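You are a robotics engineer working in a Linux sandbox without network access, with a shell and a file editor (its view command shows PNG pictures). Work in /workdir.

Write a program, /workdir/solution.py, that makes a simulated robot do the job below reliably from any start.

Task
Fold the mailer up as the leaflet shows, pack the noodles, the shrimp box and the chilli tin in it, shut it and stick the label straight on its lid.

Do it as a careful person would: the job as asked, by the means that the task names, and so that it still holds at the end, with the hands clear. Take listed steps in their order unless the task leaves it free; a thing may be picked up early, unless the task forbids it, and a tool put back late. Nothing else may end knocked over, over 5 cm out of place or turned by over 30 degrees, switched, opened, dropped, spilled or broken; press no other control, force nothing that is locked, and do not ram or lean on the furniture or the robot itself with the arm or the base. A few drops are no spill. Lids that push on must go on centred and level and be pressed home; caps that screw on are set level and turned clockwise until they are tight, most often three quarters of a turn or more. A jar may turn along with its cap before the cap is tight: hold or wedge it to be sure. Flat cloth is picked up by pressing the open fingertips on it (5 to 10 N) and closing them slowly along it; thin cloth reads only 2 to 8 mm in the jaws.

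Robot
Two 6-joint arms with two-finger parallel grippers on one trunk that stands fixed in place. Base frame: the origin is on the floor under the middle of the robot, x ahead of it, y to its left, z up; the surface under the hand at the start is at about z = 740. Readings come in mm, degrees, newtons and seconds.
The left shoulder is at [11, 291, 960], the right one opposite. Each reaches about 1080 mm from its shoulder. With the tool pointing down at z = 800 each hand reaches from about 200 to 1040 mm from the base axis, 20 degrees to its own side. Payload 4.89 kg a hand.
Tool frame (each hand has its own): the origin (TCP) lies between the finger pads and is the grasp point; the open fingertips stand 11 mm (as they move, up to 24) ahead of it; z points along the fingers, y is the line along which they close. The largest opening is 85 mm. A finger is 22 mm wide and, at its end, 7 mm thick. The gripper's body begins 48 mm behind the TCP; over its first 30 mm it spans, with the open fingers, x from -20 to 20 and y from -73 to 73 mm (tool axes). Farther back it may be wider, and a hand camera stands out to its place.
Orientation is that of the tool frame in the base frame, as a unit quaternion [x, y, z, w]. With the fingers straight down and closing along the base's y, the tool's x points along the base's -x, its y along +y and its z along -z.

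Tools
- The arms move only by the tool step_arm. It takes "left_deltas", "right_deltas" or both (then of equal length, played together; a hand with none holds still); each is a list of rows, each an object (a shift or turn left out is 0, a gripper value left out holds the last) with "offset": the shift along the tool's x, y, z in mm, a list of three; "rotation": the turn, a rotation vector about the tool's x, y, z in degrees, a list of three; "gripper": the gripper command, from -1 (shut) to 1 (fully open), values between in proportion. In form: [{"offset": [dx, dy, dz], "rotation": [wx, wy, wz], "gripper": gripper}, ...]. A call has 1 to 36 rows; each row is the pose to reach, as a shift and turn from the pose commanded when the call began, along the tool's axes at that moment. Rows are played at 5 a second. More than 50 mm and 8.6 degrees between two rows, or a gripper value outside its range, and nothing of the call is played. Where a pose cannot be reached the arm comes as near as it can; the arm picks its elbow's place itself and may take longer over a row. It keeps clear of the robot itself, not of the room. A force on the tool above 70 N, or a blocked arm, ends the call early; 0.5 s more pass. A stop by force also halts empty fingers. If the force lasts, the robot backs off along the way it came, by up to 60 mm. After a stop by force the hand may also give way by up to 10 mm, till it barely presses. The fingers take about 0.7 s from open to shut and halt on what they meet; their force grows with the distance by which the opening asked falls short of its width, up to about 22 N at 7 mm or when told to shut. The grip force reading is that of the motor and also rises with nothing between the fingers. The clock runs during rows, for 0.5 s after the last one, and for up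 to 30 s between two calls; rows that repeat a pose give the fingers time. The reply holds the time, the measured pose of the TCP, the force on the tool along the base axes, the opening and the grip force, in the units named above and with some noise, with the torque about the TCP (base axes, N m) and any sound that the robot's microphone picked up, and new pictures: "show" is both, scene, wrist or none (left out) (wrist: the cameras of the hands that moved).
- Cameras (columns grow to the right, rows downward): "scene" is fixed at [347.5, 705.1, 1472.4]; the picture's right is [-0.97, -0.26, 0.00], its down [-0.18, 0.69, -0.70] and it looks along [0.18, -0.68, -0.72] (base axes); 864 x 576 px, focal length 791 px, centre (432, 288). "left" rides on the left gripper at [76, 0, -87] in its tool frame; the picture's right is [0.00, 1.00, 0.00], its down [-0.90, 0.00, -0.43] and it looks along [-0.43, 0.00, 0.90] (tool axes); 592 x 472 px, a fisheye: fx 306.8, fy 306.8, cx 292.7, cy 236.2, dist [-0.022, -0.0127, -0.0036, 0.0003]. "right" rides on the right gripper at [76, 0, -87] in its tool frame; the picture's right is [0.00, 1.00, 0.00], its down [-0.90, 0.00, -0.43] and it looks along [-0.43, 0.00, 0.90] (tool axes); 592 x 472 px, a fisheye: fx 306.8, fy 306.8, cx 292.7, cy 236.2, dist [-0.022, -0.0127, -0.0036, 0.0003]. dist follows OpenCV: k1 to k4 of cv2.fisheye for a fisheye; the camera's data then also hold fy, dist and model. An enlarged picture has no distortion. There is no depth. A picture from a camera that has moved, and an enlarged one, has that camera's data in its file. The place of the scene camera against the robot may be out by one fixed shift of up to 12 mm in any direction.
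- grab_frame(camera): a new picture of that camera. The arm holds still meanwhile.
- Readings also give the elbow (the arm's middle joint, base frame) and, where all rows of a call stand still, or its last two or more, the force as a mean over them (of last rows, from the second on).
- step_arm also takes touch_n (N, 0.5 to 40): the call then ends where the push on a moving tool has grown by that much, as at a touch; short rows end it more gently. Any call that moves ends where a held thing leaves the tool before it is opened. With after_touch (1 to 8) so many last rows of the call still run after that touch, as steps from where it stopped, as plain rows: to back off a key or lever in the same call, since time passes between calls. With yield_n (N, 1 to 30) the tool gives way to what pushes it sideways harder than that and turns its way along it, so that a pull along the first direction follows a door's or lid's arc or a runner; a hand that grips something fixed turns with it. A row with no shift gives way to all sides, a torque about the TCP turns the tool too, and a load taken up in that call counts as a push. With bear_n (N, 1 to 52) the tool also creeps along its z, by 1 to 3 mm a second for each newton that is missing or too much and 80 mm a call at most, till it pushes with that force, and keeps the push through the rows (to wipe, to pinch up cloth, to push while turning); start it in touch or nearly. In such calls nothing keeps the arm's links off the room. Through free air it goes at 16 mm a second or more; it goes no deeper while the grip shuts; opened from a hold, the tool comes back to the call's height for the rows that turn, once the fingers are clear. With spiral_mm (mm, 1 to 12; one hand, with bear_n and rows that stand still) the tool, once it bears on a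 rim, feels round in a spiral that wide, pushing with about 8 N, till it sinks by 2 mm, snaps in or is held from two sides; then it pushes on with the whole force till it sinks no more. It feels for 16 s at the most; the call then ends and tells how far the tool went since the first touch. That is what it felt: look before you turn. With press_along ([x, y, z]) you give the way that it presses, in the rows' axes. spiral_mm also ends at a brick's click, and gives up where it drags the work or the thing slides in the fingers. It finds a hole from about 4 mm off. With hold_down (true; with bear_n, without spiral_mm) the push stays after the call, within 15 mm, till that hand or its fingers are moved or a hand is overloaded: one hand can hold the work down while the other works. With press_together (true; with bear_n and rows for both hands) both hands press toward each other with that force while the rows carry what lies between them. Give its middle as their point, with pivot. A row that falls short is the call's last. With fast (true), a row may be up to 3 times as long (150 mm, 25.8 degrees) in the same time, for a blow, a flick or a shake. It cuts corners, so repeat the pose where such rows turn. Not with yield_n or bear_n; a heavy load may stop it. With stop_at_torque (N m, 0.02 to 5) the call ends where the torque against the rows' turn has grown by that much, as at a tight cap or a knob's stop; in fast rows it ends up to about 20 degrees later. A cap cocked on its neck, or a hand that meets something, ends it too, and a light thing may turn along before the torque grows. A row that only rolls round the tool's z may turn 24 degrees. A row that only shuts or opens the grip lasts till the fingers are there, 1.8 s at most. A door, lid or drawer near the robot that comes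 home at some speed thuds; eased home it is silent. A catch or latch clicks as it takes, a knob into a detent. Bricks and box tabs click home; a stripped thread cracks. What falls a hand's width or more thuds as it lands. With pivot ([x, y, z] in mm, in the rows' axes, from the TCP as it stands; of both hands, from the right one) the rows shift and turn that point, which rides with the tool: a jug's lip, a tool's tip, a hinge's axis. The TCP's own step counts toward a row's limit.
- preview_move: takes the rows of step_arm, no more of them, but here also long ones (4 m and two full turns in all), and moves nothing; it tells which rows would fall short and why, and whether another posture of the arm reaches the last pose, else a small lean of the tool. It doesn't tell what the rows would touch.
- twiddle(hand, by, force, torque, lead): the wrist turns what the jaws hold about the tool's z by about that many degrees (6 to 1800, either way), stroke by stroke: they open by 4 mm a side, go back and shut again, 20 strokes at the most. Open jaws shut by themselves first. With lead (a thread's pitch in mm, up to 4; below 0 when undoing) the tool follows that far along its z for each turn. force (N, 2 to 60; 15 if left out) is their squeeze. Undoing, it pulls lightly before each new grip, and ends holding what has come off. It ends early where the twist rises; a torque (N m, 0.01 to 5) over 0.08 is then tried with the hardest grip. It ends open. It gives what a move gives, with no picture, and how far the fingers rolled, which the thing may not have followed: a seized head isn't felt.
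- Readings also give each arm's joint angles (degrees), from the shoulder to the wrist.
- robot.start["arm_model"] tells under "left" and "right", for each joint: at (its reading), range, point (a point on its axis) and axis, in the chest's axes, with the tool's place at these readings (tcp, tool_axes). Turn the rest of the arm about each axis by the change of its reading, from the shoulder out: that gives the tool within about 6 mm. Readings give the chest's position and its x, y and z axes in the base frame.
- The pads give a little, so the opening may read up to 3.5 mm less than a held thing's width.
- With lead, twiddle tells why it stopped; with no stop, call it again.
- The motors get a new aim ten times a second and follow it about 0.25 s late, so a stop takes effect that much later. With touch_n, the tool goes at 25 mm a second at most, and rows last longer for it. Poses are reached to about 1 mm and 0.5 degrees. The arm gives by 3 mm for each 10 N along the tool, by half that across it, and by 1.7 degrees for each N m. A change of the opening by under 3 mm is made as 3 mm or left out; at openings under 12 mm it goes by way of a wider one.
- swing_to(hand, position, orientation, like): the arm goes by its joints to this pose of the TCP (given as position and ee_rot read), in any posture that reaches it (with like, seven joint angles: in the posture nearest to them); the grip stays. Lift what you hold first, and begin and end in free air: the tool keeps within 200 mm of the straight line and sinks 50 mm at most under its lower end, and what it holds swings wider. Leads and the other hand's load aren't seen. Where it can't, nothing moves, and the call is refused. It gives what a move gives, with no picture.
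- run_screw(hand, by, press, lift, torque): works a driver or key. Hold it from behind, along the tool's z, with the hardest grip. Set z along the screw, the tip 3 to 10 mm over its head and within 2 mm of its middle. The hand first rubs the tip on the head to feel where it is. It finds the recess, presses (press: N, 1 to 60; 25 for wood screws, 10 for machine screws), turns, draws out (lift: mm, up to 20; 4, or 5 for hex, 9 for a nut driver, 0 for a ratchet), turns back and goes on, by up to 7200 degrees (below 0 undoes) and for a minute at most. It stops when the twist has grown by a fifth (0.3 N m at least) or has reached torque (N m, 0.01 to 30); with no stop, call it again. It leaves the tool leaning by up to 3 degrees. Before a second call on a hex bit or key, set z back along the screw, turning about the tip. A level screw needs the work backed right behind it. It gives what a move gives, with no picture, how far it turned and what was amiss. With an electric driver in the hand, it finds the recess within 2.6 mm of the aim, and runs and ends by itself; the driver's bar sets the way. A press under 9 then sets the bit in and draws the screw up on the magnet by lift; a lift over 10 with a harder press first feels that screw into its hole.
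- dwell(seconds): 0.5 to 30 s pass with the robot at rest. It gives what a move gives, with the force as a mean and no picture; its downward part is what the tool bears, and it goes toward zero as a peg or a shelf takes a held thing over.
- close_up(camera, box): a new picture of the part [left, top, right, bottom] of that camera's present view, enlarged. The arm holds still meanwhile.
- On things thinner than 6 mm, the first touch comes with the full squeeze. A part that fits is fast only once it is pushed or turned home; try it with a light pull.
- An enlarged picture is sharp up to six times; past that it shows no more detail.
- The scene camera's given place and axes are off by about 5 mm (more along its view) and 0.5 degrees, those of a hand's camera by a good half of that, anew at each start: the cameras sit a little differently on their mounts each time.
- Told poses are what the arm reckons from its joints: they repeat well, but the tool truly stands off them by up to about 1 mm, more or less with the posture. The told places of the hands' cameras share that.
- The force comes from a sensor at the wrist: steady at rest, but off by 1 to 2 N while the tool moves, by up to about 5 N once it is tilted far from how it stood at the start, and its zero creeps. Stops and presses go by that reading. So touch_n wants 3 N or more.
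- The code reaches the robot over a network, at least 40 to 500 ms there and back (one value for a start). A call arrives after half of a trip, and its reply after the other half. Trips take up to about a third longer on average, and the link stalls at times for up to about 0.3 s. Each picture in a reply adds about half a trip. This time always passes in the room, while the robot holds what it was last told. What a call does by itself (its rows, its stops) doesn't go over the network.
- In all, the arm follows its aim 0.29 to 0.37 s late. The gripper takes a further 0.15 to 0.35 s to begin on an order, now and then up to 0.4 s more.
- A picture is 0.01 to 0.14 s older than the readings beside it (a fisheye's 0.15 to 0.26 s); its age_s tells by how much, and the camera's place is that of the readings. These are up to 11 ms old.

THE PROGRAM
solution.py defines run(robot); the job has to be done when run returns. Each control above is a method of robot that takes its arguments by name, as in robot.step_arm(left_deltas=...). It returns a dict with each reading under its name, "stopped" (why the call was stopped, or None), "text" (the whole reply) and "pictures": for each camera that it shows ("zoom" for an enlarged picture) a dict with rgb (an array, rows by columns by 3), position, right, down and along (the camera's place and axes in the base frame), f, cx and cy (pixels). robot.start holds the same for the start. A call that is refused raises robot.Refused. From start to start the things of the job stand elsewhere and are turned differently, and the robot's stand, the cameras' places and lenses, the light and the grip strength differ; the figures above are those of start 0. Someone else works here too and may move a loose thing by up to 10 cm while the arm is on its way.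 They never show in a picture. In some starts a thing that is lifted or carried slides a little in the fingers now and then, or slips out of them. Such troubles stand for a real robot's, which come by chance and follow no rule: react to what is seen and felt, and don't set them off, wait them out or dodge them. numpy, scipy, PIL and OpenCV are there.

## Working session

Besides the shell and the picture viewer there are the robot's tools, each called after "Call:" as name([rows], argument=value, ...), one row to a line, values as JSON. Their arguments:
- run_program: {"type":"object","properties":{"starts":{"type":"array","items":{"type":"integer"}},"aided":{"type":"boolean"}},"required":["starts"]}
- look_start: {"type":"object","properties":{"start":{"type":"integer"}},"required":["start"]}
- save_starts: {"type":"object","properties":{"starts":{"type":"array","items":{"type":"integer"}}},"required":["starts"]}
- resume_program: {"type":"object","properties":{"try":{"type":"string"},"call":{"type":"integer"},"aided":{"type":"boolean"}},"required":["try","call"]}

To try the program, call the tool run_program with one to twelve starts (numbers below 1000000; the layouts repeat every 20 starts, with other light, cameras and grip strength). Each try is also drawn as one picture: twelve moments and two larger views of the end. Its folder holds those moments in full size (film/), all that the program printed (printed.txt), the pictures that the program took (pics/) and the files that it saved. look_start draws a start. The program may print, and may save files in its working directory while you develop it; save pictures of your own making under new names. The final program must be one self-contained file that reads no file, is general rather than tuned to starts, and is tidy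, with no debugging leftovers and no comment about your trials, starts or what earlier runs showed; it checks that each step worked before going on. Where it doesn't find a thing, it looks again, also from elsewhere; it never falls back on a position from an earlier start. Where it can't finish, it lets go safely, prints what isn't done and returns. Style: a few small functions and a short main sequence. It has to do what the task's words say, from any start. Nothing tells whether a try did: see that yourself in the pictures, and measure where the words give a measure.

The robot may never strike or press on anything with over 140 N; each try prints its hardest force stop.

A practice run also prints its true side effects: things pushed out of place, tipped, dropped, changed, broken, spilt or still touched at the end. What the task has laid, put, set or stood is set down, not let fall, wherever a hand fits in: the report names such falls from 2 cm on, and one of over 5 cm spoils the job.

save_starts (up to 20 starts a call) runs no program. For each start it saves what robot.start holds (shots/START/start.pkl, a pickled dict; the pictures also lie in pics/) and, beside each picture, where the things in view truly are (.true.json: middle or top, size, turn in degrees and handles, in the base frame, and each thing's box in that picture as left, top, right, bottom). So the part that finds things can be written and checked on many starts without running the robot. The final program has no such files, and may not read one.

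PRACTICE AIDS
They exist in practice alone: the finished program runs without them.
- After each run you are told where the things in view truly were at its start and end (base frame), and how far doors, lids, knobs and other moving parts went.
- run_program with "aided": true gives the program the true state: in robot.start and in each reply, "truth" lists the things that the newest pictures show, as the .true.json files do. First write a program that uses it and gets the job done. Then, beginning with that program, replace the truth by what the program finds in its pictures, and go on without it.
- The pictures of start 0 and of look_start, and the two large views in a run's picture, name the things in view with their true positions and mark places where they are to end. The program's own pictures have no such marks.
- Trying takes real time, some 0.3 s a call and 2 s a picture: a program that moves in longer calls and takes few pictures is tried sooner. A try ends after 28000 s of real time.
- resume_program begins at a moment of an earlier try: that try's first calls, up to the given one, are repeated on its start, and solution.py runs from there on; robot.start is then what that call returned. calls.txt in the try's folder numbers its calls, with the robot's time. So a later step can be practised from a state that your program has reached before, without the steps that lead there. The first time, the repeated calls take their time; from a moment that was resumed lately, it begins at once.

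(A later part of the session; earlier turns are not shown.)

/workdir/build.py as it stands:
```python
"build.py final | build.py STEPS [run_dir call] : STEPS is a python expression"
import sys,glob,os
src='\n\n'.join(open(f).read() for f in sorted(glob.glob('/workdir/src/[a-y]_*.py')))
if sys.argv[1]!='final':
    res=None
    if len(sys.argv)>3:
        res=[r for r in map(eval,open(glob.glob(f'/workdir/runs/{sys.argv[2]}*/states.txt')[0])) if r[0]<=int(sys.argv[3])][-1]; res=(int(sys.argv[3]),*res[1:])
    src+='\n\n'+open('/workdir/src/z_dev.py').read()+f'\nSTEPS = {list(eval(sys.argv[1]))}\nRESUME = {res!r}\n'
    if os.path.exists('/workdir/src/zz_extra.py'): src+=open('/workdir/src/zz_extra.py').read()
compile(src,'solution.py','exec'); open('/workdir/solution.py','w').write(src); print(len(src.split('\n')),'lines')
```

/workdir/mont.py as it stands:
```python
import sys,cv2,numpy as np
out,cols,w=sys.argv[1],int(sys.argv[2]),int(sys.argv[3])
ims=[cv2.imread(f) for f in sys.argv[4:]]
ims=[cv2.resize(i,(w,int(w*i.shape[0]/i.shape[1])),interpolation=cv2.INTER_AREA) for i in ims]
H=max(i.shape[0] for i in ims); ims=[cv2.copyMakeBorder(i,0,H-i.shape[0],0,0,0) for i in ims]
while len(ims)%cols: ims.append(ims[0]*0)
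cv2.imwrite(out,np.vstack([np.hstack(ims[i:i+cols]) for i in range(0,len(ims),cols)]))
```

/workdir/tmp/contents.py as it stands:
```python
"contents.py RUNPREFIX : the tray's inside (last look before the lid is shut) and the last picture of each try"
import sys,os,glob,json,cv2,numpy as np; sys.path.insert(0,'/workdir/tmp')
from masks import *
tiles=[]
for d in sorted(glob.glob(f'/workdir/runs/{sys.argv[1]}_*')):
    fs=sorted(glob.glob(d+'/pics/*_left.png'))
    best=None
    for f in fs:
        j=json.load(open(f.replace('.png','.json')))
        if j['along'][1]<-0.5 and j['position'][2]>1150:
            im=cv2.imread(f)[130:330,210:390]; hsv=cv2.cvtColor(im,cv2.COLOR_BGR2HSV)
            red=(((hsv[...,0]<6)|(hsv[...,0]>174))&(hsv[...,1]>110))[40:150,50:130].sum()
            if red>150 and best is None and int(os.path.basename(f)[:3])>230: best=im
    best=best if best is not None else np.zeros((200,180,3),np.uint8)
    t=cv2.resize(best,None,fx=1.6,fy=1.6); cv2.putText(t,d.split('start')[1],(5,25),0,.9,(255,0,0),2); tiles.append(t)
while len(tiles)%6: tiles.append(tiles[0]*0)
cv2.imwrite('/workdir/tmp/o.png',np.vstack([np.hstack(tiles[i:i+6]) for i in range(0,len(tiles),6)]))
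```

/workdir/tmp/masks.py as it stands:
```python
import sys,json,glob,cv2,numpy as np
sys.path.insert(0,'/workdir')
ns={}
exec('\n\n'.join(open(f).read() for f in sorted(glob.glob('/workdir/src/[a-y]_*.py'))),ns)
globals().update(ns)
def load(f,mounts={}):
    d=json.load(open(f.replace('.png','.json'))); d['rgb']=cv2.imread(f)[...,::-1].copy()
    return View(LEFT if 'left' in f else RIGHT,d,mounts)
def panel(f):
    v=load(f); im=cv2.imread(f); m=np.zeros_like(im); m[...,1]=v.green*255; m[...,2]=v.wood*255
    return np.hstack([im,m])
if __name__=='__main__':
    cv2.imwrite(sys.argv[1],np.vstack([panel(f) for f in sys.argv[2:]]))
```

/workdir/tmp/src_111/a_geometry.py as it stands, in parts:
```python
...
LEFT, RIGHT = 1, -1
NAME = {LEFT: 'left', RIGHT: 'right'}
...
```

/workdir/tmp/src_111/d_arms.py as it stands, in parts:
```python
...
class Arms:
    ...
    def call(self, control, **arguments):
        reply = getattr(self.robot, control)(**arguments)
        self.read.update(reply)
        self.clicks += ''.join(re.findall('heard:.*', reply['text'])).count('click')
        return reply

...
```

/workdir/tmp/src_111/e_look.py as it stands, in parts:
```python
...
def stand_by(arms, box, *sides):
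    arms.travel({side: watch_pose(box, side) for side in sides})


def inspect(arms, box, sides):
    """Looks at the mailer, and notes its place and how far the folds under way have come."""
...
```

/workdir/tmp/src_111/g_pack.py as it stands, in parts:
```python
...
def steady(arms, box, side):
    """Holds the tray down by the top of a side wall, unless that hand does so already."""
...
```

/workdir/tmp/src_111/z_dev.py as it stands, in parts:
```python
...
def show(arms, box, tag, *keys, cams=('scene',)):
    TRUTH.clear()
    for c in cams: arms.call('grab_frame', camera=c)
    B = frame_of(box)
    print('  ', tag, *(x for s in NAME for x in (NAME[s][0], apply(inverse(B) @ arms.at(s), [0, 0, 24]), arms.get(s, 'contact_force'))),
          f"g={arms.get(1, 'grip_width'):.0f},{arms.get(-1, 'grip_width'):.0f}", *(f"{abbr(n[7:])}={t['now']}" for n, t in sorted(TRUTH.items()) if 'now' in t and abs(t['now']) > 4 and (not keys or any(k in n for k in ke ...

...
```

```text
truly, at the start (base frame, mm): mailer middle [559.0, 68.0, 741.0], turned -120.0 degrees; noodles middle [642.0, -281.0, 758.0], turned -88.0 degrees; mailer inside top [562.0, 66.0, 743.0], turned -120.0 degrees; shrimp box middle [554.0, -276.0, 758.0], turned -93.0 degrees; chilli tin middle [466.0, -280.0, 758.0], turned -90.0 degrees; label middle [574.0, 434.0, 815.0], turned -97.0 degrees; goods board middle [554.0, -281.0, 745.0], turned -90.0 degrees; mailer right lid wing middle [671.0, -128.0, 741.0], turned to 0.0 degrees (shut 90.0, open 0.0); mailer left front ear middle [536.0, 223.0, 741.0], turned to -0.0 degrees (shut 90.0, open 0.0); mailer right back ear middle [582.0, -86.0, 741.0], turned to 0.0 degrees (shut 90.0, open 0.0); mailer front wall middle [474.0, 117.0, 741.0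], turned to 0.0 degrees (shut 90.0, open 0.0); mailer left outer wall middle [626.0, 185.0, 741.0], turned to 0.0 degrees (shut 90.0, open 0.0); mailer left wall top middle [646.0, 220.0, 741.0], turned to 0.0 degrees (shut 90.0, open 0.0); mailer left inner wall middle [666.0, 254.0, 741.0], turned to 0.0 degrees (shut 90.0, open 0.0); mailer right inner wall middle [452.0, -118.0, 741.0], turned to 0.0 degrees (shut 90.0, open 0.0); mailer right wall top middle [472.0, -83.0, 741.0], turned to 0.0 degrees (shut 90.0, open 0.0)
truly, at the end (base frame, mm): mailer middle [525.0, 87.0, 741.0], turned -89.0 degrees; label middle [525.0, 65.0, 814.0], turned -89.0 degrees; mailer right wall top middle [527.0, -8.0, 814.0], turned to 93.1 degrees (shut 90.0, open 0.0); mailer left wall top middle [524.0, 182.0, 814.0], turned to 93.2 degrees (shut 90.0, open 0.0); mailer right lid wing middle [528.0, 2.0, 785.0], turned to 94.1 degrees (shut 90.0, open 0.0); mailer left outer wall middle [524.0, 185.0, 778.0], turned to 89.6 degrees (shut 90.0, open 0.0); mailer right outer wall middle [527.0, -12.0, 778.0], turned to 89.6 degrees (shut 90.0, open 0.0); mailer right inner wall middle [527.0, -5.0, 778.0], turned to 86.4 degrees (shut 90.0, open 0.0); mailer left inner wall middle [524.0, 178.0, 778.0], turned to 86.3 degrees (shut 90.0, open 0.0); mailer lid middle [526.0, 87.0, 812.0], turned to 91.5 degrees (shut 90.0, open 0.0); mailer front wall middle [464.0, 86.0, 778.0], turned to 89.4 degrees (shut 90.0, open 0.0); mailer tuck flap middle [467.0, 86.0, 777.0], turned to 88.1 degrees (shut 90.0, open 0.0); mailer back wall middle [586.0, 88.0, 778.0], turned to 90.7 degrees (shut 90.0, open 0.0); label feeder middle [610.0, 429.0, 777.0], turned -97.0 degrees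; goods board middle [554.0, -281.0, 745.0], turned -90.0 degrees
truly, parts that move: mailer right lid wing turns from 90 (shut) to 0 (open) degrees: 0 at the start, 0 to 172 on the way, 94.1 at the end; mailer left front ear turns from 90 (shut) to 0 (open) degrees: -0 at the start, -70 to 167.6 on the way, 89.6 at the end; mailer right back ear turns from 90 (shut) to 0 (open) degrees: 0 at the start, -50.5 to 162 on the way, 89.6 at the end; mailer front wall turns from 90 (shut) to 0 (open) degrees: 0 at the start, 0 to 158.9 on the way, 89.4 at the end; mailer left outer wall turns from 90 (shut) to 0 (open) degrees: 0 at the start, 0 to 90.4 on the way, 89.6 at the end; mailer left wall top turns from 90 (shut) to 0 (open) degrees: 0 at the start, 0 to 99.2 on the way, 93.2 at the end; mailer left inner wall turns from 90 (shut) to 0 (open) degrees: 0 at the start, 0 to 110.2 on the way, 86.3 at the end; mailer right inner wall turns from 90 (shut) to 0 (open) degrees: 0 at the start, 0 to 111 on the way, 86.4 at the end
Trouble: the chilli tin slipped from the fingers.

start 157: the program ran to its end; ended at 832 s after 365 calls; force stops 0; side effects: none; picture: runs/112_start157/film.png
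truly, at the start (base frame, mm): mailer middle [415.0, 64.0, 741.0], turned -91.0 degrees; noodles middle [382.0, -327.0, 758.0], turned 88.0 degrees; mailer inside top [419.0, 64.0, 743.0], turned -91.0 degrees; shrimp box middle [469.0, -339.0, 758.0], turned 83.0 degrees; chilli tin middle [558.0, -341.0, 758.0], turned 86.0 degrees; label middle [458.0, 400.0, 815.0], turned -91.0 degrees; mailer left lid wing middle [611.0, 175.0, 741.0], turned to 0.0 degrees (shut 90.0, open 0.0); mailer left back ear middle [514.0, 185.0, 741.0], turned to 0.0 degrees (shut 90.0, open 0.0); mailer lid middle [610.0, 61.0, 741.0], turned to -0.0 degrees (shut 90.0, open 0.0); mailer back wall middle [513.0, 62.0, 741.0], turned to -0.0 degrees (shut 90.0, open 0.0); mailer left outer wall middle [417.0, 199.0, 741.0], turned to 0.0 degrees (shut 90.0, open 0.0); mailer left wall top middle [418.0, 239.0, 741.0], turned to 0.0 degrees (shut 90.0, open 0.0); mailer left inner wall middle [418.0, 278.0, 741.0], turned to 0.0 degrees (shut 90.0, open 0.0); label feeder middle [495.0, 399.0, 777.0], turned -91.0 degrees; mailer tuck flap middle [702.0, 60.0, 741.0], turned to -0.0 degrees (shut 90.0, open 0.0); goods board middle [470.0, -334.0, 745.0], turned 86.0 degrees
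truly, at the end (base frame, mm): mailer middle [501.0, 51.0, 741.0], turned -89.0 degrees; label middle [503.0, 30.0, 814.0], turned -89.0 degrees; mailer left wall top middle [499.0, 146.0, 814.0], turned to 93.4 degrees (shut 90.0, open 0.0); mailer right wall top middle [502.0, -45.0, 814.0], turned to 93.0 degrees (shut 90.0, open 0.0); mailer right lid wing middle [504.0, -34.0, 785.0], turned to 94.1 degrees (shut 90.0, open 0.0); mailer left outer wall middle [499.0, 149.0, 778.0], turned to 89.6 degrees (shut 90.0, open 0.0); mailer right outer wall middle [503.0, -48.0, 778.0], turned to 89.6 degrees (shut 90.0, open 0.0); mailer left inner wall middle [499.0, 142.0, 778.0], turned to 86.0 degrees (shut 90.0, open 0.0); mailer right inner wall middle [502.0, -41.0, 778.0], turned to 86.4 degrees (shut 90.0, open 0.0); mailer lid middle [502.0, 51.0, 812.0], turned to 91.5 degrees (shut 90.0, open 0.0); label feeder middle [495.0, 399.0, 777.0], turned -90.0 degrees; mailer front wall middle [439.0, 50.0, 778.0], turned to 89.4 degrees (shut 90.0, open 0.0); mailer back wall middle [562.0, 52.0, 778.0], turned to 90.7 degrees (shut 90.0, open 0.0); mailer tuck flap middle [442.0, 50.0, 777.0], turned to 88.1 degrees (shut 90.0, open 0.0); goods board middle [470.0, -334.0, 745.0], turned 86.0 degrees
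truly, parts that move: mailer left lid wing turns from 90 (shut) to 0 (open) degrees: 0 at the start, 0 to 172 on the way, 93.6 at the end; mailer left back ear turns from 90 (shut) to 0 (open) degrees: 0 at the start, -47.2 to 172 on the way, 89.6 at the end; mailer lid turns from 90 (shut) to 0 (open) degrees: -0 at the start, -12.3 to 91.5 on the way, 91.5 at the end; mailer back wall turns from 90 (shut) to 0 (open) degrees: -0 at the start, -0 to 153.5 on the way, 90.7 at the end; mailer left outer wall turns from 90 (shut) to 0 (open) degrees: 0 at the start, 0 to 90.3 on the way, 89.6 at the end; mailer left wall top turns from 90 (shut) to 0 (open) degrees: 0 at the start, 0 to 98.1 on the way, 93.4 at the end; mailer left inner wall turns from 90 (shut) to 0 (open) degrees: 0 at the start, 0 to 109.8 on the way, 86 at the end; mailer tuck flap turns from 90 (shut) to 0 (open) degrees: -0 at the start, -0 to 113.7 on the way, 88.1 at the end
Trouble: the chilli tin slipped from the fingers.

start 158: the program ran to its end; ended at 826 s after 347 calls; force stops 0; side effects: none; picture: runs/112_start158/film.png
truly, at the start (base frame, mm): mailer middle [462.0, 116.0, 741.0], turned -114.0 degrees; noodles middle [560.0, -267.0, 758.0], turned -64.0 degrees; mailer inside top [466.0, 114.0, 743.0], turned -114.0 degrees; shrimp box middle [477.0, -298.0, 758.0], turned -69.0 degrees; chilli tin middle [399.0, -338.0, 758.0], turned -66.0 degrees; label middle [481.0, 462.0, 815.0], turned -68.0 degrees; mailer left back ear middle [600.0, 190.0, 741.0], turned to 0.0 degrees (shut 90.0, open 0.0); mailer left outer wall middle [516.0, 240.0, 741.0], turned to 0.0 degrees (shut 90.0, open 0.0); mailer back wall middle [552.0, 77.0, 741.0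], turned to -0.0 degrees (shut 90.0, open 0.0); mailer left wall top middle [532.0, 276.0, 741.0], turned to 0.0 degrees (shut 90.0, open 0.0); mailer left inner wall middle [548.0, 312.0, 741.0], turned to 0.0 degrees (shut 90.0, open 0.0); mailer left front ear middle [423.0, 267.0, 741.0], turned to -0.0 degrees (shut 90.0, open 0.0); mailer left lid wing middle [686.0, 143.0, 741.0], turned to 0.0 degrees (shut 90.0, open 0.0); mailer front wall middle [373.0, 155.0, 741.0], turned to 0.0 degrees (shut 90.0, open 0.0); goods board middle [479.0, -302.0, 745.0], turned -66.0 degrees; mailer lid middle [641.0, 38.0, 741.0], turned to -0.0 degrees (shut 90.0, open 0.0)
truly, at the end (base frame, mm): mailer middle [501.0, 110.0, 741.0], turned -90.0 degrees; label middle [502.0, 88.0, 814.0], turned -91.0 degrees; mailer right wall top middle [502.0, 14.0, 814.0], turned to 93.2 degrees (shut 90.0, open 0.0); mailer left wall top middle [501.0, 205.0, 814.0], turned to 93.2 degrees (shut 90.0, open 0.0); mailer right lid wing middle [503.0, 25.0, 785.0], turned to 94.4 degrees (shut 90.0, open 0.0); mailer left lid wing middle [502.0, 195.0, 785.0], turned to 94.1 degrees (shut 90.0, open 0.0); mailer right outer wall middle [502.0, 11.0, 778.0], turned to 89.6 degrees (shut 90.0, open 0.0); mailer left outer wall middle [501.0, 208.0, 778.0], turned to 89.6 degrees (shut 90.0, open 0.0); mailer right inner wall middle [502.0, 18.0, 778.0], turned to 86.3 degrees (shut 90.0, open 0.0); mailer lid middle [502.0, 110.0, 812.0], turned to 91.5 degrees (shut 90.0, open 0.0); mailer back wall middle [562.0, 110.0, 778.0], turned to 90.7 degrees (shut 90.0, open 0.0); mailer front wall middle [439.0, 109.0, 778.0], turned to 89.4 degrees (shut 90.0, open 0.0); label feeder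 middle [515.0, 476.0, 777.0], turned -68.0 degrees; goods board middle [479.0, -302.0, 745.0], turned -66.0 degrees
truly, parts that move: mailer left back ear turns from 90 (shut) to 0 (open) degrees: 0 at the start, -48.4 to 172 on the way, 89.6 at the end; mailer left outer wall turns from 90 (shut) to 0 (open) degrees: 0 at the start, 0 to 90.3 on the way, 89.6 at the end; mailer back wall turns from 90 (shut) to 0 (open) degrees: -0 at the start, -0 to 153.8 on the way, 90.7 at the end; mailer left wall top turns from 90 (shut) to 0 (open) degrees: 0 at the start, 0 to 98.4 on the way, 93.2 at the end; mailer left inner wall turns from 90 (shut) to 0 (open) degrees: 0 at the start, 0 to 109.7 on the way, 86.2 at the end; mailer left front ear turns from 90 (shut) to 0 (open) degrees: -0 at the start, -70.9 to 166.8 on the way, 89.6 at the end; mailer left lid wing turns from 90 (shut) to 0 (open) degrees: 0 at the start, -1.4 to 172 on the way, 94.1 at the end; mailer front wall turns from 90 (shut) to 0 (open) degrees: 0 at the start, 0 to 159.2 on the way, 89.4 at the end
```

```bash
cd /workdir; for d in runs/112_*; do echo "$d: $(cat $d/printed.txt | tr '\n' '|')"; done; python tmp/contents.py 112
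```

```text
runs/112_start142: 
runs/112_start143: 
runs/112_start144: 
runs/112_start145: 
runs/112_start146: 
runs/112_start147: 
runs/112_start148: Trouble: the chilli tin slipped from the fingers.|
runs/112_start149: 
runs/112_start151: 
runs/112_start156: Trouble: the chilli tin slipped from the fingers.|
runs/112_start157: Trouble: the chilli tin slipped from the fingers.|
runs/112_start158: 
```

View /workdir/tmp/o.png

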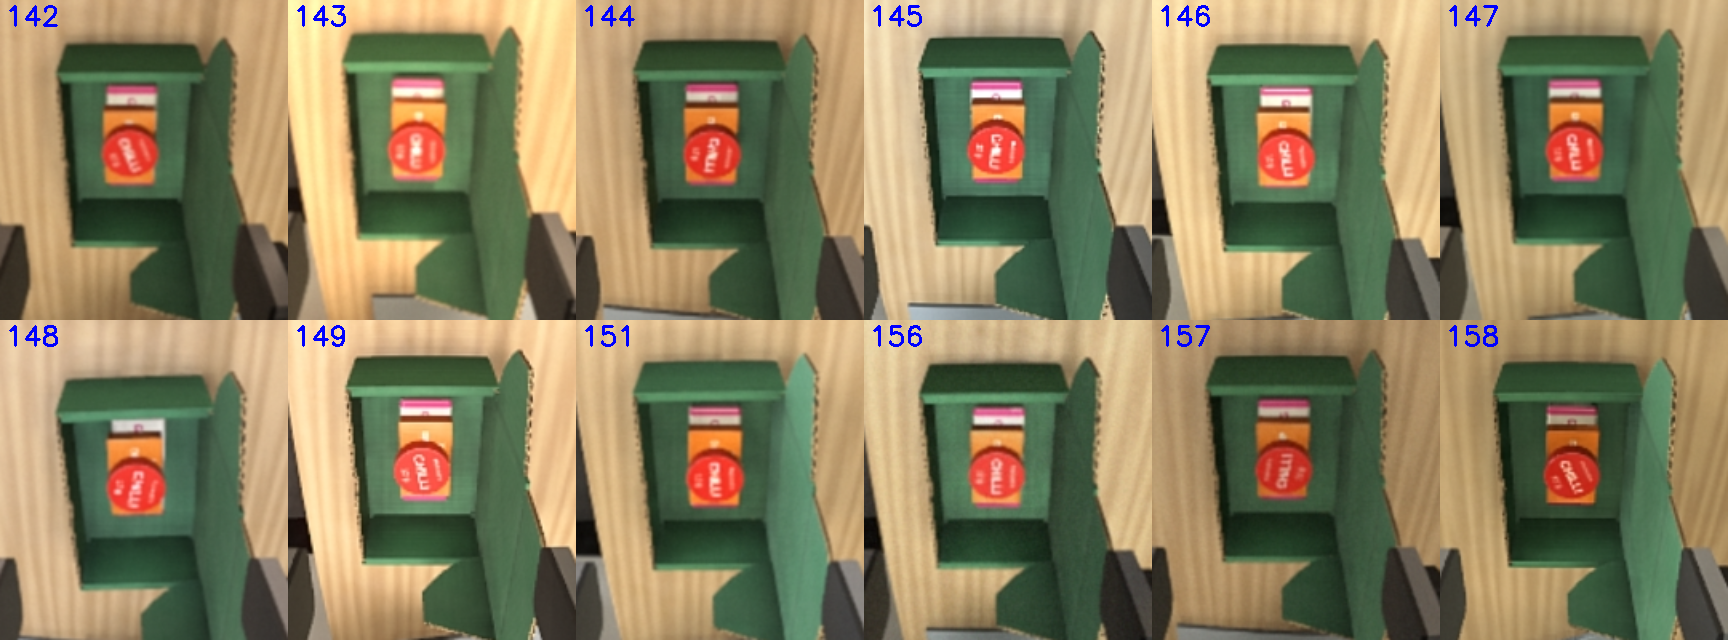

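```bash
cd /workdir && sed -n 225,402p runs/112_start148/calls.txt | cut -c1-170
```

```text
225 500.4 s step_arm
226 502.1 s step_arm
227 505.9 s step_arm
228 509.7 s step_arm
229 511.9 s step_arm
230 513.5 s step_arm
231 515.9 s step_arm
232 518.9 s step_arm
233 519.0 s grab_frame
234 520.5 s step_arm
235 522.8 s step_arm
236 525.4 s step_arm
237 525.5 s grab_frame
238 530.2 s step_arm
239 530.4 s grab_frame
240 530.7 s grab_frame
241 532.4 s step_arm
242 536.6 s step_arm
243 539.3 s step_arm
244 540.3 s step_arm
245 542.0 s step_arm
246 543.4 s step_arm
247 545.6 s step_arm
248 547.6 s step_arm
249 549.4 s step_arm
250 550.5 s step_arm
251 552.3 s step_arm
252 554.3 s step_arm
253 555.6 s step_arm
254 557.3 s step_arm
255 559.1 s step_arm
256 559.3 s grab_frame
257 559.6 s grab_frame
258 561.8 s step_arm
259 564.4 s step_arm
260 564.6 s grab_frame
261 566.2 s step_arm
262 568.6 s step_arm
263 571.2 s step_arm
264 571.4 s grab_frame
265 573.8 s step_arm
266 573.9 s grab_frame
267 576.3 s step_arm
268 579.5 s step_arm
269 579.8 s grab_frame
270 581.3 s step_arm
271 581.5 s grab_frame
272 581.8 s grab_frame
273 586.7 s step_arm
274 589.3 s step_arm
275 590.3 s step_arm
276 592.1 s step_arm
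277 593.5 s step_arm
278 595.5 s step_arm
279 599.0 s step_arm
280 602.1 s step_arm
281 603.9 s step_arm
282 605.5 s step_arm
283 607.9 s step_arm
284 610.9 s step_arm
285 611.1 s grab_frame
286 612.5 s step_arm
287 614.9 s step_arm
288 617.5 s step_arm
289 617.7 s grab_frame
290 621.1 s step_arm
291 622.3 s step_arm
292 626.8 s step_arm
293 630.5 s step_arm
294 631.4 s step_arm
295 634.0 s step_arm
296 636.0 s step_arm
297 639.5 s step_arm
298 639.6 s grab_frame
299 639.9 s grab_frame
300 642.2 s step_arm
301 645.0 s step_arm
302 645.2 s grab_frame
303 647.0 s step_arm
304 649.4 s step_arm
305 652.5 s step_arm
306 652.7 s grab_frame
307 656.3 s step_arm
308 658.3 s step_arm
309 662.0 s step_arm
310 664.7 s step_arm
311 667.3 s step_arm
312 669.3 s step_arm
313 670.4 s step_arm
314 673.4 s step_arm
315 673.5 s grab_frame
316 673.8 s grab_frame
317 676.9 s step_arm
318 679.3 s step_arm
319 679.4 s grab_frame
320 681.2 s step_arm
321 683.5 s step_arm
322 686.0 s step_arm
323 686.2 s grab_frame
324 689.4 s step_arm
325 690.8 s step_arm
326 693.3 s step_arm
327 697.1 s step_arm
328 698.4 s step_arm
329 699.2 s step_arm
330 700.4 s step_arm
331 701.6 s step_arm
332 704.5 s step_arm
333 704.7 s grab_frame
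334 706.6 s step_arm
335 709.6 s step_arm
336 709.8 s grab_frame
337 711.2 s step_arm
338 713.5 s step_arm
339 716.7 s step_arm
340 716.9 s grab_frame
341 720.0 s step_arm
342 727.4 s step_arm
343 728.9 s step_arm
344 730.8 s step_arm
345 733.4 s step_arm
346 735.5 s step_arm
347 738.9 s step_arm
348 739.1 s grab_frame
349 739.3 s grab_frame
350 741.9 s step_arm
351 744.7 s step_arm
352 744.9 s grab_frame
353 746.5 s step_arm
354 749.0 s step_arm
355 751.6 s step_arm
356 751.8 s grab_frame
357 752.4 s grab_frame
358 760.1 s step_arm
359 761.1 s step_arm
360 761.3 s grab_frame
361 761.8 s preview_move
362 762.0 s preview_move
363 764.6 s step_arm
364 766.0 s step_arm
365 767.8 s step_arm
366 770.2 s step_arm
367 775.5 s step_arm
368 777.3 s step_arm
369 779.4 s step_arm
370 782.4 s step_arm
371 784.6 s step_arm
372 789.3 s step_arm
373 790.7 s step_arm
374 791.9 s step_arm
375 793.5 s step_arm
376 794.4 s step_arm
377 796.6 s step_arm
378 799.2 s step_arm
379 802.0 s step_arm
380 804.8 s step_arm
381 806.6 s step_arm
382 813.2 s step_arm
383 815.2 s step_arm
384 816.8 s step_arm
385 818.2 s step_arm
386 819.9 s step_arm
387 821.3 s step_arm
388 823.1 s step_arm
389 824.7 s step_arm
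390 826.3 s step_arm
391 827.8 s step_arm
392 829.4 s step_arm
393 830.8 s step_arm
394 832.7 s step_arm
395 834.3 s step_arm
396 835.9 s step_arm
397 837.3 s step_arm
398 838.9 s step_arm
399 840.3 s step_arm
400 841.9 s step_arm
401 844.9 s step_arm
402 845.1 s grab_frame
```

View /workdir/runs/112_start148/film.png

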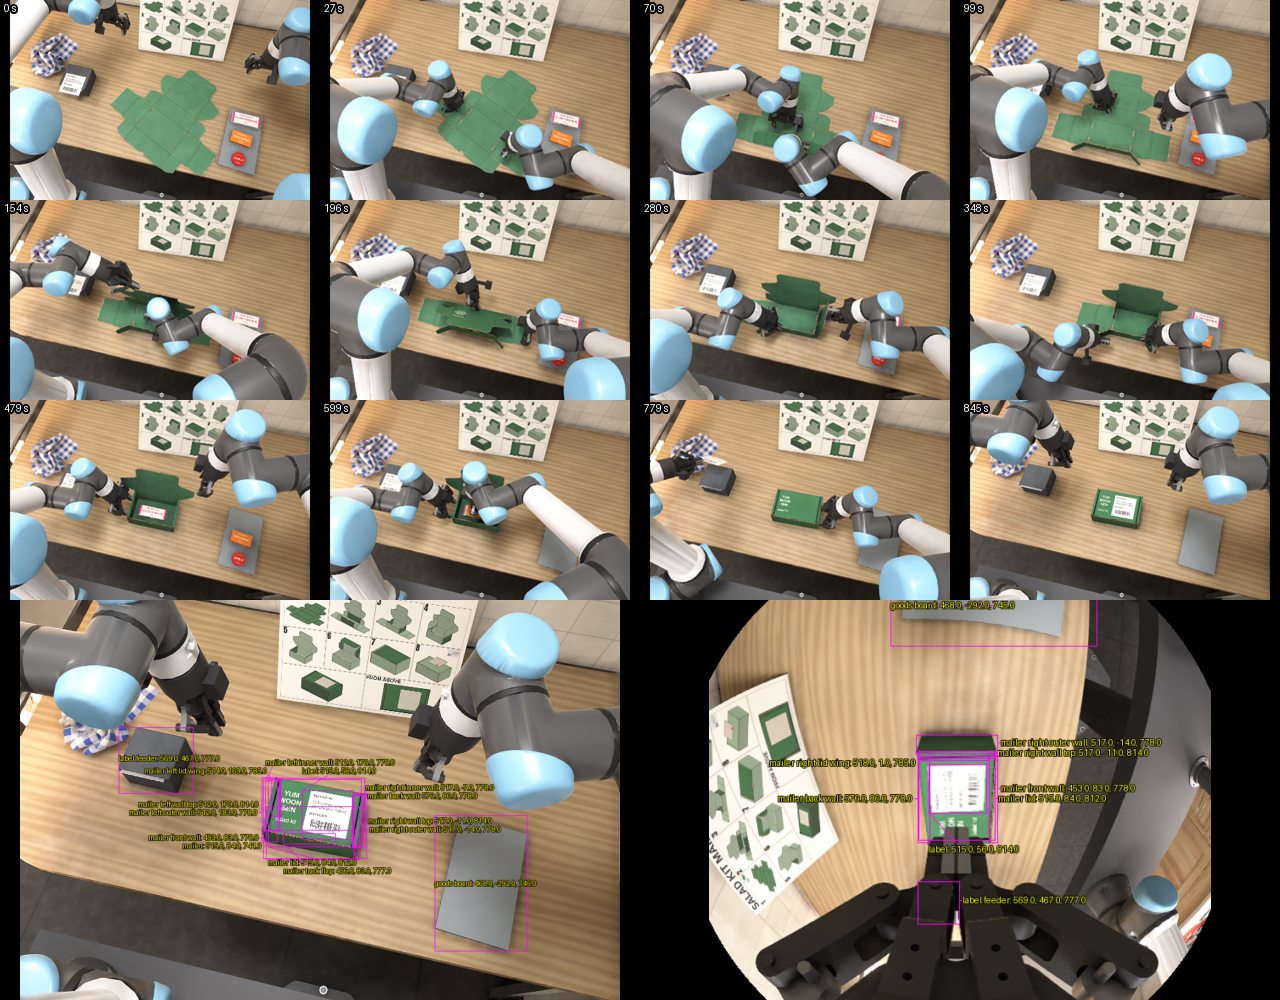

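```bash
cd /workdir && cat tmp/pc.py; ls runs/112_start148; ls runs/112_start148/pics | tail -60 | tr '\n' ' '; python mont.py tmp/o.png 4 480 $(python tmp/pc.py 112_start148 289 298 306 315 319 323 333 336 340 352 356 357)
```

```text
"pc.py run call... : files of the pictures taken at these calls"
import sys,os
run=sys.argv[1]; P=f'/workdir/runs/{run}/pics/'; fs=sorted(f for f in os.listdir(P) if f.endswith('png') and not f.startswith('000'))
calls=[int(l.split()[0]) for l in open(f'/workdir/runs/{run}/calls.txt') if 'grab_frame' in l]
d=dict(zip(calls,fs)); print(*[P+d[int(c)] for c in sys.argv[2:]])
calls.txt
film
film.png
pics
printed.txt
solution.py
280_right.json 280_right.png 281_right.json 281_right.png 298_left.json 298_left.png 299_right.json 299_right.png 302_right.json 302_right.png 307_right.json 307_right.png 309_right.json 309_right.png 312_right.json 312_right.png 314_right.json 314_right.png 315_right.json 315_right.png 329_right.json 329_right.png 333_right.json 333_right.png 343_left.json 343_left.png 344_right.json 344_right.png 347_left.json 347_left.png 351_left.json 351_left.png 361_left.json 361_left.png 362_right.json 362_right.png 365_left.json 365_left.png 369_left.json 369_left.png 380_left.json 380_left.png 383_left.json 383_left.png 387_left.json 387_left.png 396_left.json 396_left.png 397_right.json 397_right.png 400_left.json 400_left.png 404_left.json 404_left.png 405_left.json 405_left.png 408_left.json 408_left.png 452_right.json 452_right.png 
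```

View /workdir/tmp/o.png

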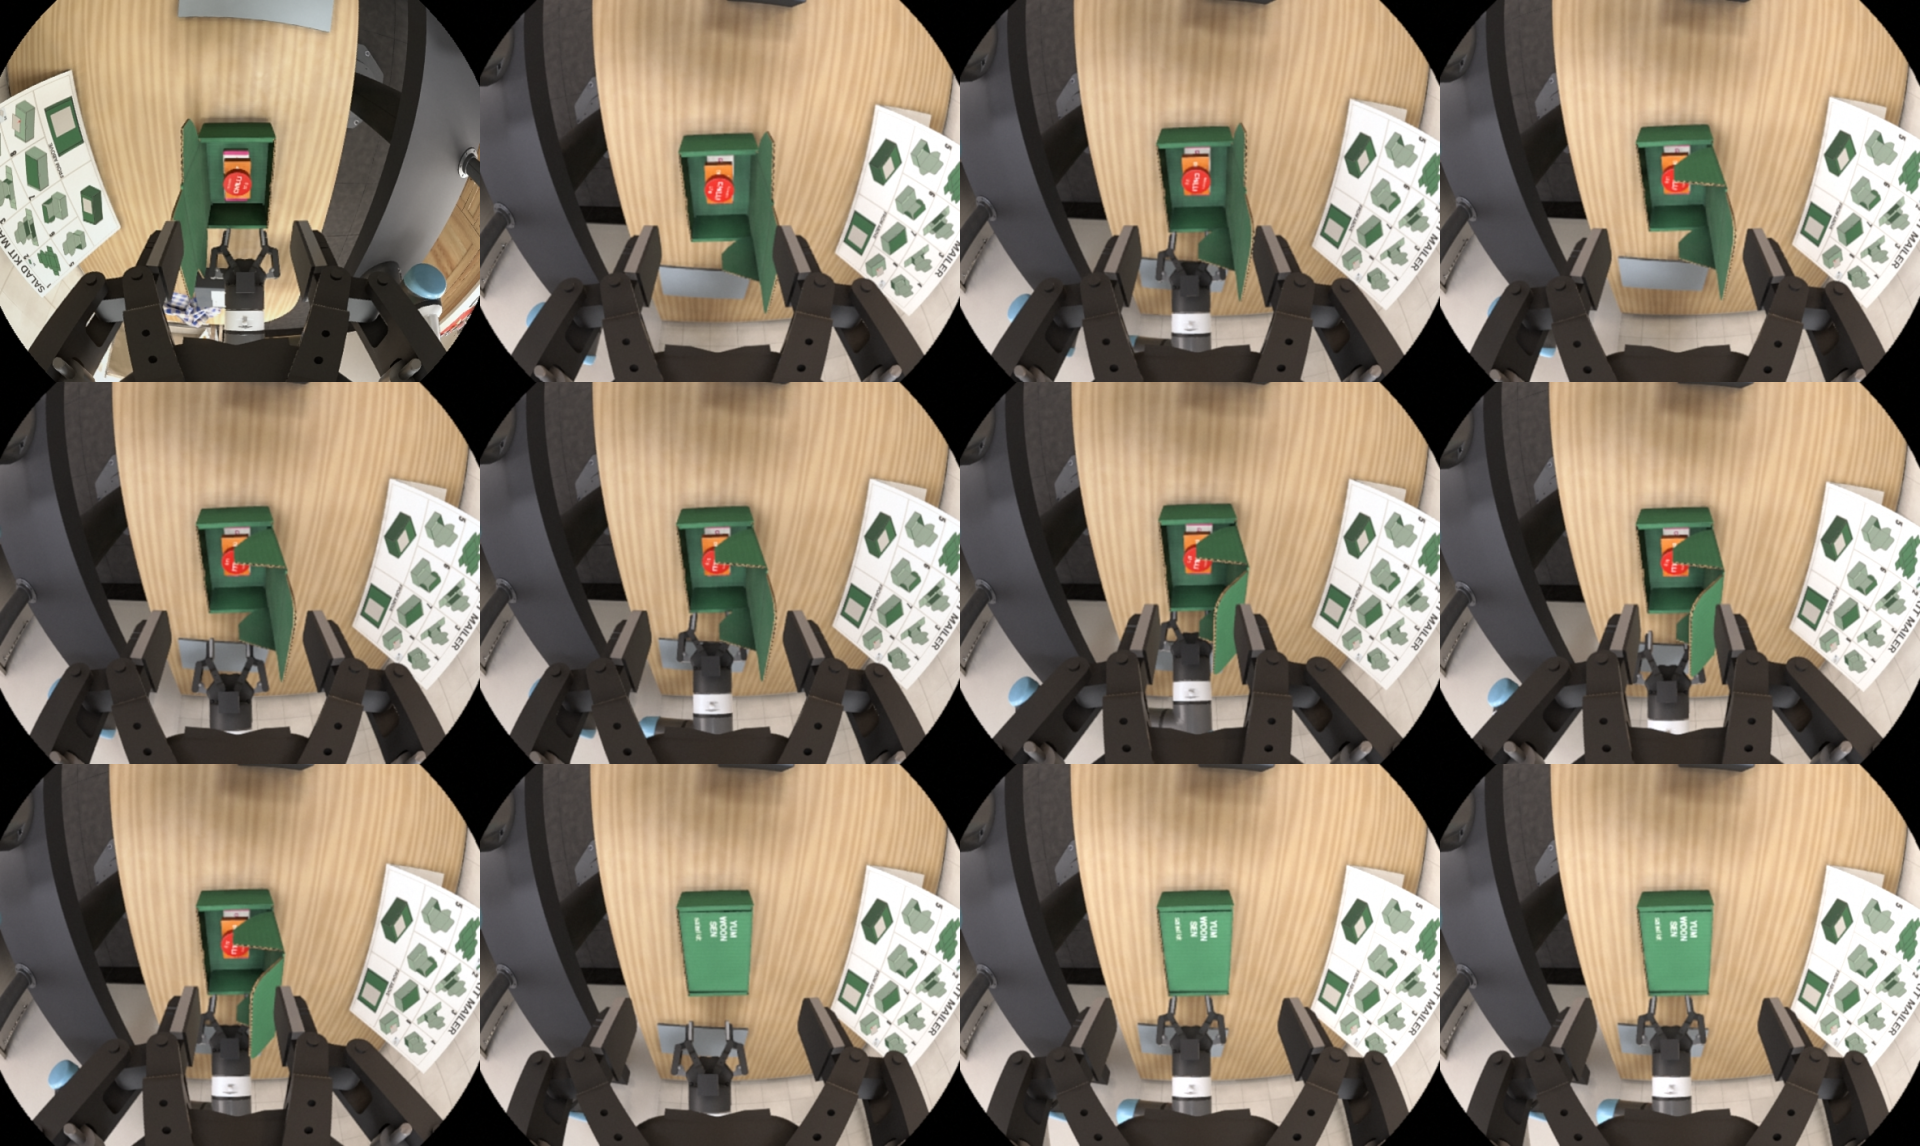

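```bash
cd /workdir && cat > src/zz_extra.py <<'E'

LOUD = False
def EXTRA(arms, box):
    for side in (LEFT, RIGHT):
        stand_by(arms, box, LEFT, RIGHT); inspect(arms, box, NAME); inspect(arms, box, [LEFT]); inspect(arms, box, [RIGHT])
        steady(arms, box, side)
        show(arms, box, 'steady', 'xx')
        arms.call('dwell', seconds=10); inspect(arms, box, [-side])
        show(arms, box, 'later', 'xx')
E
python build.py 'range(5)'
```

```text
1485 lines
```

Call:
run_program(starts=[148], aided=true)

```text
start 148: the program ran to its end; ended at 499 s after 230 calls; force stops 0; side effects: kit box right side is still touched; kit box right roll is still touched; picture: runs/113_start148/film.png
truly, at the start (base frame, mm): mailer middle [440.0, 51.0, 741.0], turned -116.0 degrees; noodles middle [556.0, -299.0, 758.0], turned -93.0 degrees; mailer inside top [444.0, 49.0, 743.0], turned -116.0 degrees; shrimp box middle [469.0, -287.0, 758.0], turned -98.0 degrees; chilli tin middle [381.0, -285.0, 758.0], turned -95.0 degrees; label middle [532.0, 468.0, 815.0], turned -91.0 degrees; mailer right lid wing middle [565.0, -137.0, 741.0], turned to 0.0 degrees (shut 90.0, open 0.0); goods board middle [468.0, -292.0, 745.0], turned -95.0 degrees; label feeder middle [569.0, 467.0, 777.0], turned -91.0 degrees; mailer left inner wall middle [534.0, 243.0, 741.0], turned to 0.0 degrees (shut 90.0, open 0.0); mailer tuck flap middle [698.0, -75.0, 741.0], turned to -0.0 degrees (shut 90.0, open 0.0); mailer left wall top middle [517.0, 208.0, 741.0], turned to 0.0 degrees (shut 90.0, open 0.0); mailer left back ear middle [581.0, 119.0, 741.0], turned to 0.0 degrees (shut 90.0, open 0.0); mailer lid middle [615.0, -35.0, 741.0],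 turned to -0.0 degrees (shut 90.0, open 0.0); mailer right back ear middle [473.0, -102.0, 741.0], turned to 0.0 degrees (shut 90.0, open 0.0); mailer left lid wing middle [665.0, 68.0, 741.0], turned to 0.0 degrees (shut 90.0, open 0.0)
truly, at the end (base frame, mm): mailer middle [499.0, 102.0, 741.0], turned -90.0 degrees; noodles middle [556.0, -299.0, 758.0], turned -93.0 degrees; mailer inside top [503.0, 102.0, 743.0], turned -90.0 degrees; shrimp box middle [469.0, -287.0, 758.0], turned -98.0 degrees; chilli tin middle [381.0, -285.0, 758.0], turned -95.0 degrees; label middle [532.0, 468.0, 815.0], turned -91.0 degrees; mailer right wall top middle [499.0, 8.0, 814.0], turned to 93.3 degrees (shut 90.0, open 0.0); mailer right outer wall middle [499.0, 4.0, 778.0], turned to 90.3 degrees (shut 90.0, open 0.0); mailer right inner wall middle [499.0, 11.0, 778.0], turned to 86.2 degrees (shut 90.0, open 0.0); mailer right lid wing middle [561.0, -12.0, 875.0], turned to 0.4 degrees (shut 90.0, open 0.0); mailer front wall middle [438.0, 103.0, 778.0], turned to 90.4 degrees (shut 90.0, open 0.0); mailer back wall middle [561.0, 102.0, 778.0], turned to 89.6 degrees (shut 90.0, open 0.0); mailer lid middle [562.0, 102.0, 874.0], turned to -0.0 degrees (shut 90.0, open 0.0); mailer tuck flap middle [562.0, 102.0, 967.0], turned to 0.9 degrees (shut 90.0, open 0.0); mailer left wall top middle [500.0, 198.0, 814.0], turned to 93.5 degrees (shut 90.0, open 0.0); mailer left inner wall middle [500.0, 194.0, 778.0], turned to 86.0 degrees (shut 90.0, open 0.0)
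truly, parts that move: mailer right lid wing turns from 90 (shut) to 0 (open) degrees: 0 at the start, 0 to 0.4 on the way, 0.4 at the end; mailer left inner wall turns from 90 (shut) to 0 (open) degrees: 0 at the start, 0 to 110.1 on the way, 86 at the end; mailer tuck flap turns from 90 (shut) to 0 (open) degrees: -0 at the start, -0 to 2.2 on the way, 0.9 at the end; mailer left wall top turns from 90 (shut) to 0 (open) degrees: 0 at the start, 0 to 98.4 on the way, 93.5 at the end; mailer left back ear turns from 90 (shut) to 0 (open) degrees: 0 at the start, -50.2 to 171.2 on the way, 89.6 at the end; mailer lid turns from 90 (shut) to 0 (open) degrees: -0 at the start, -6.4 to 9.4 on the way, -0 at the end; mailer right back ear turns from 90 (shut) to 0 (open) degrees: 0 at the start, -50.2 to 163.7 on the way, 89.6 at the end; mailer left lid wing turns from 90 (shut) to 0 (open) degrees: 0 at the start, 0 to 0.2 on the way, 0.1 at the end
230 place_tray(500,) end call 230 t 498.6
```

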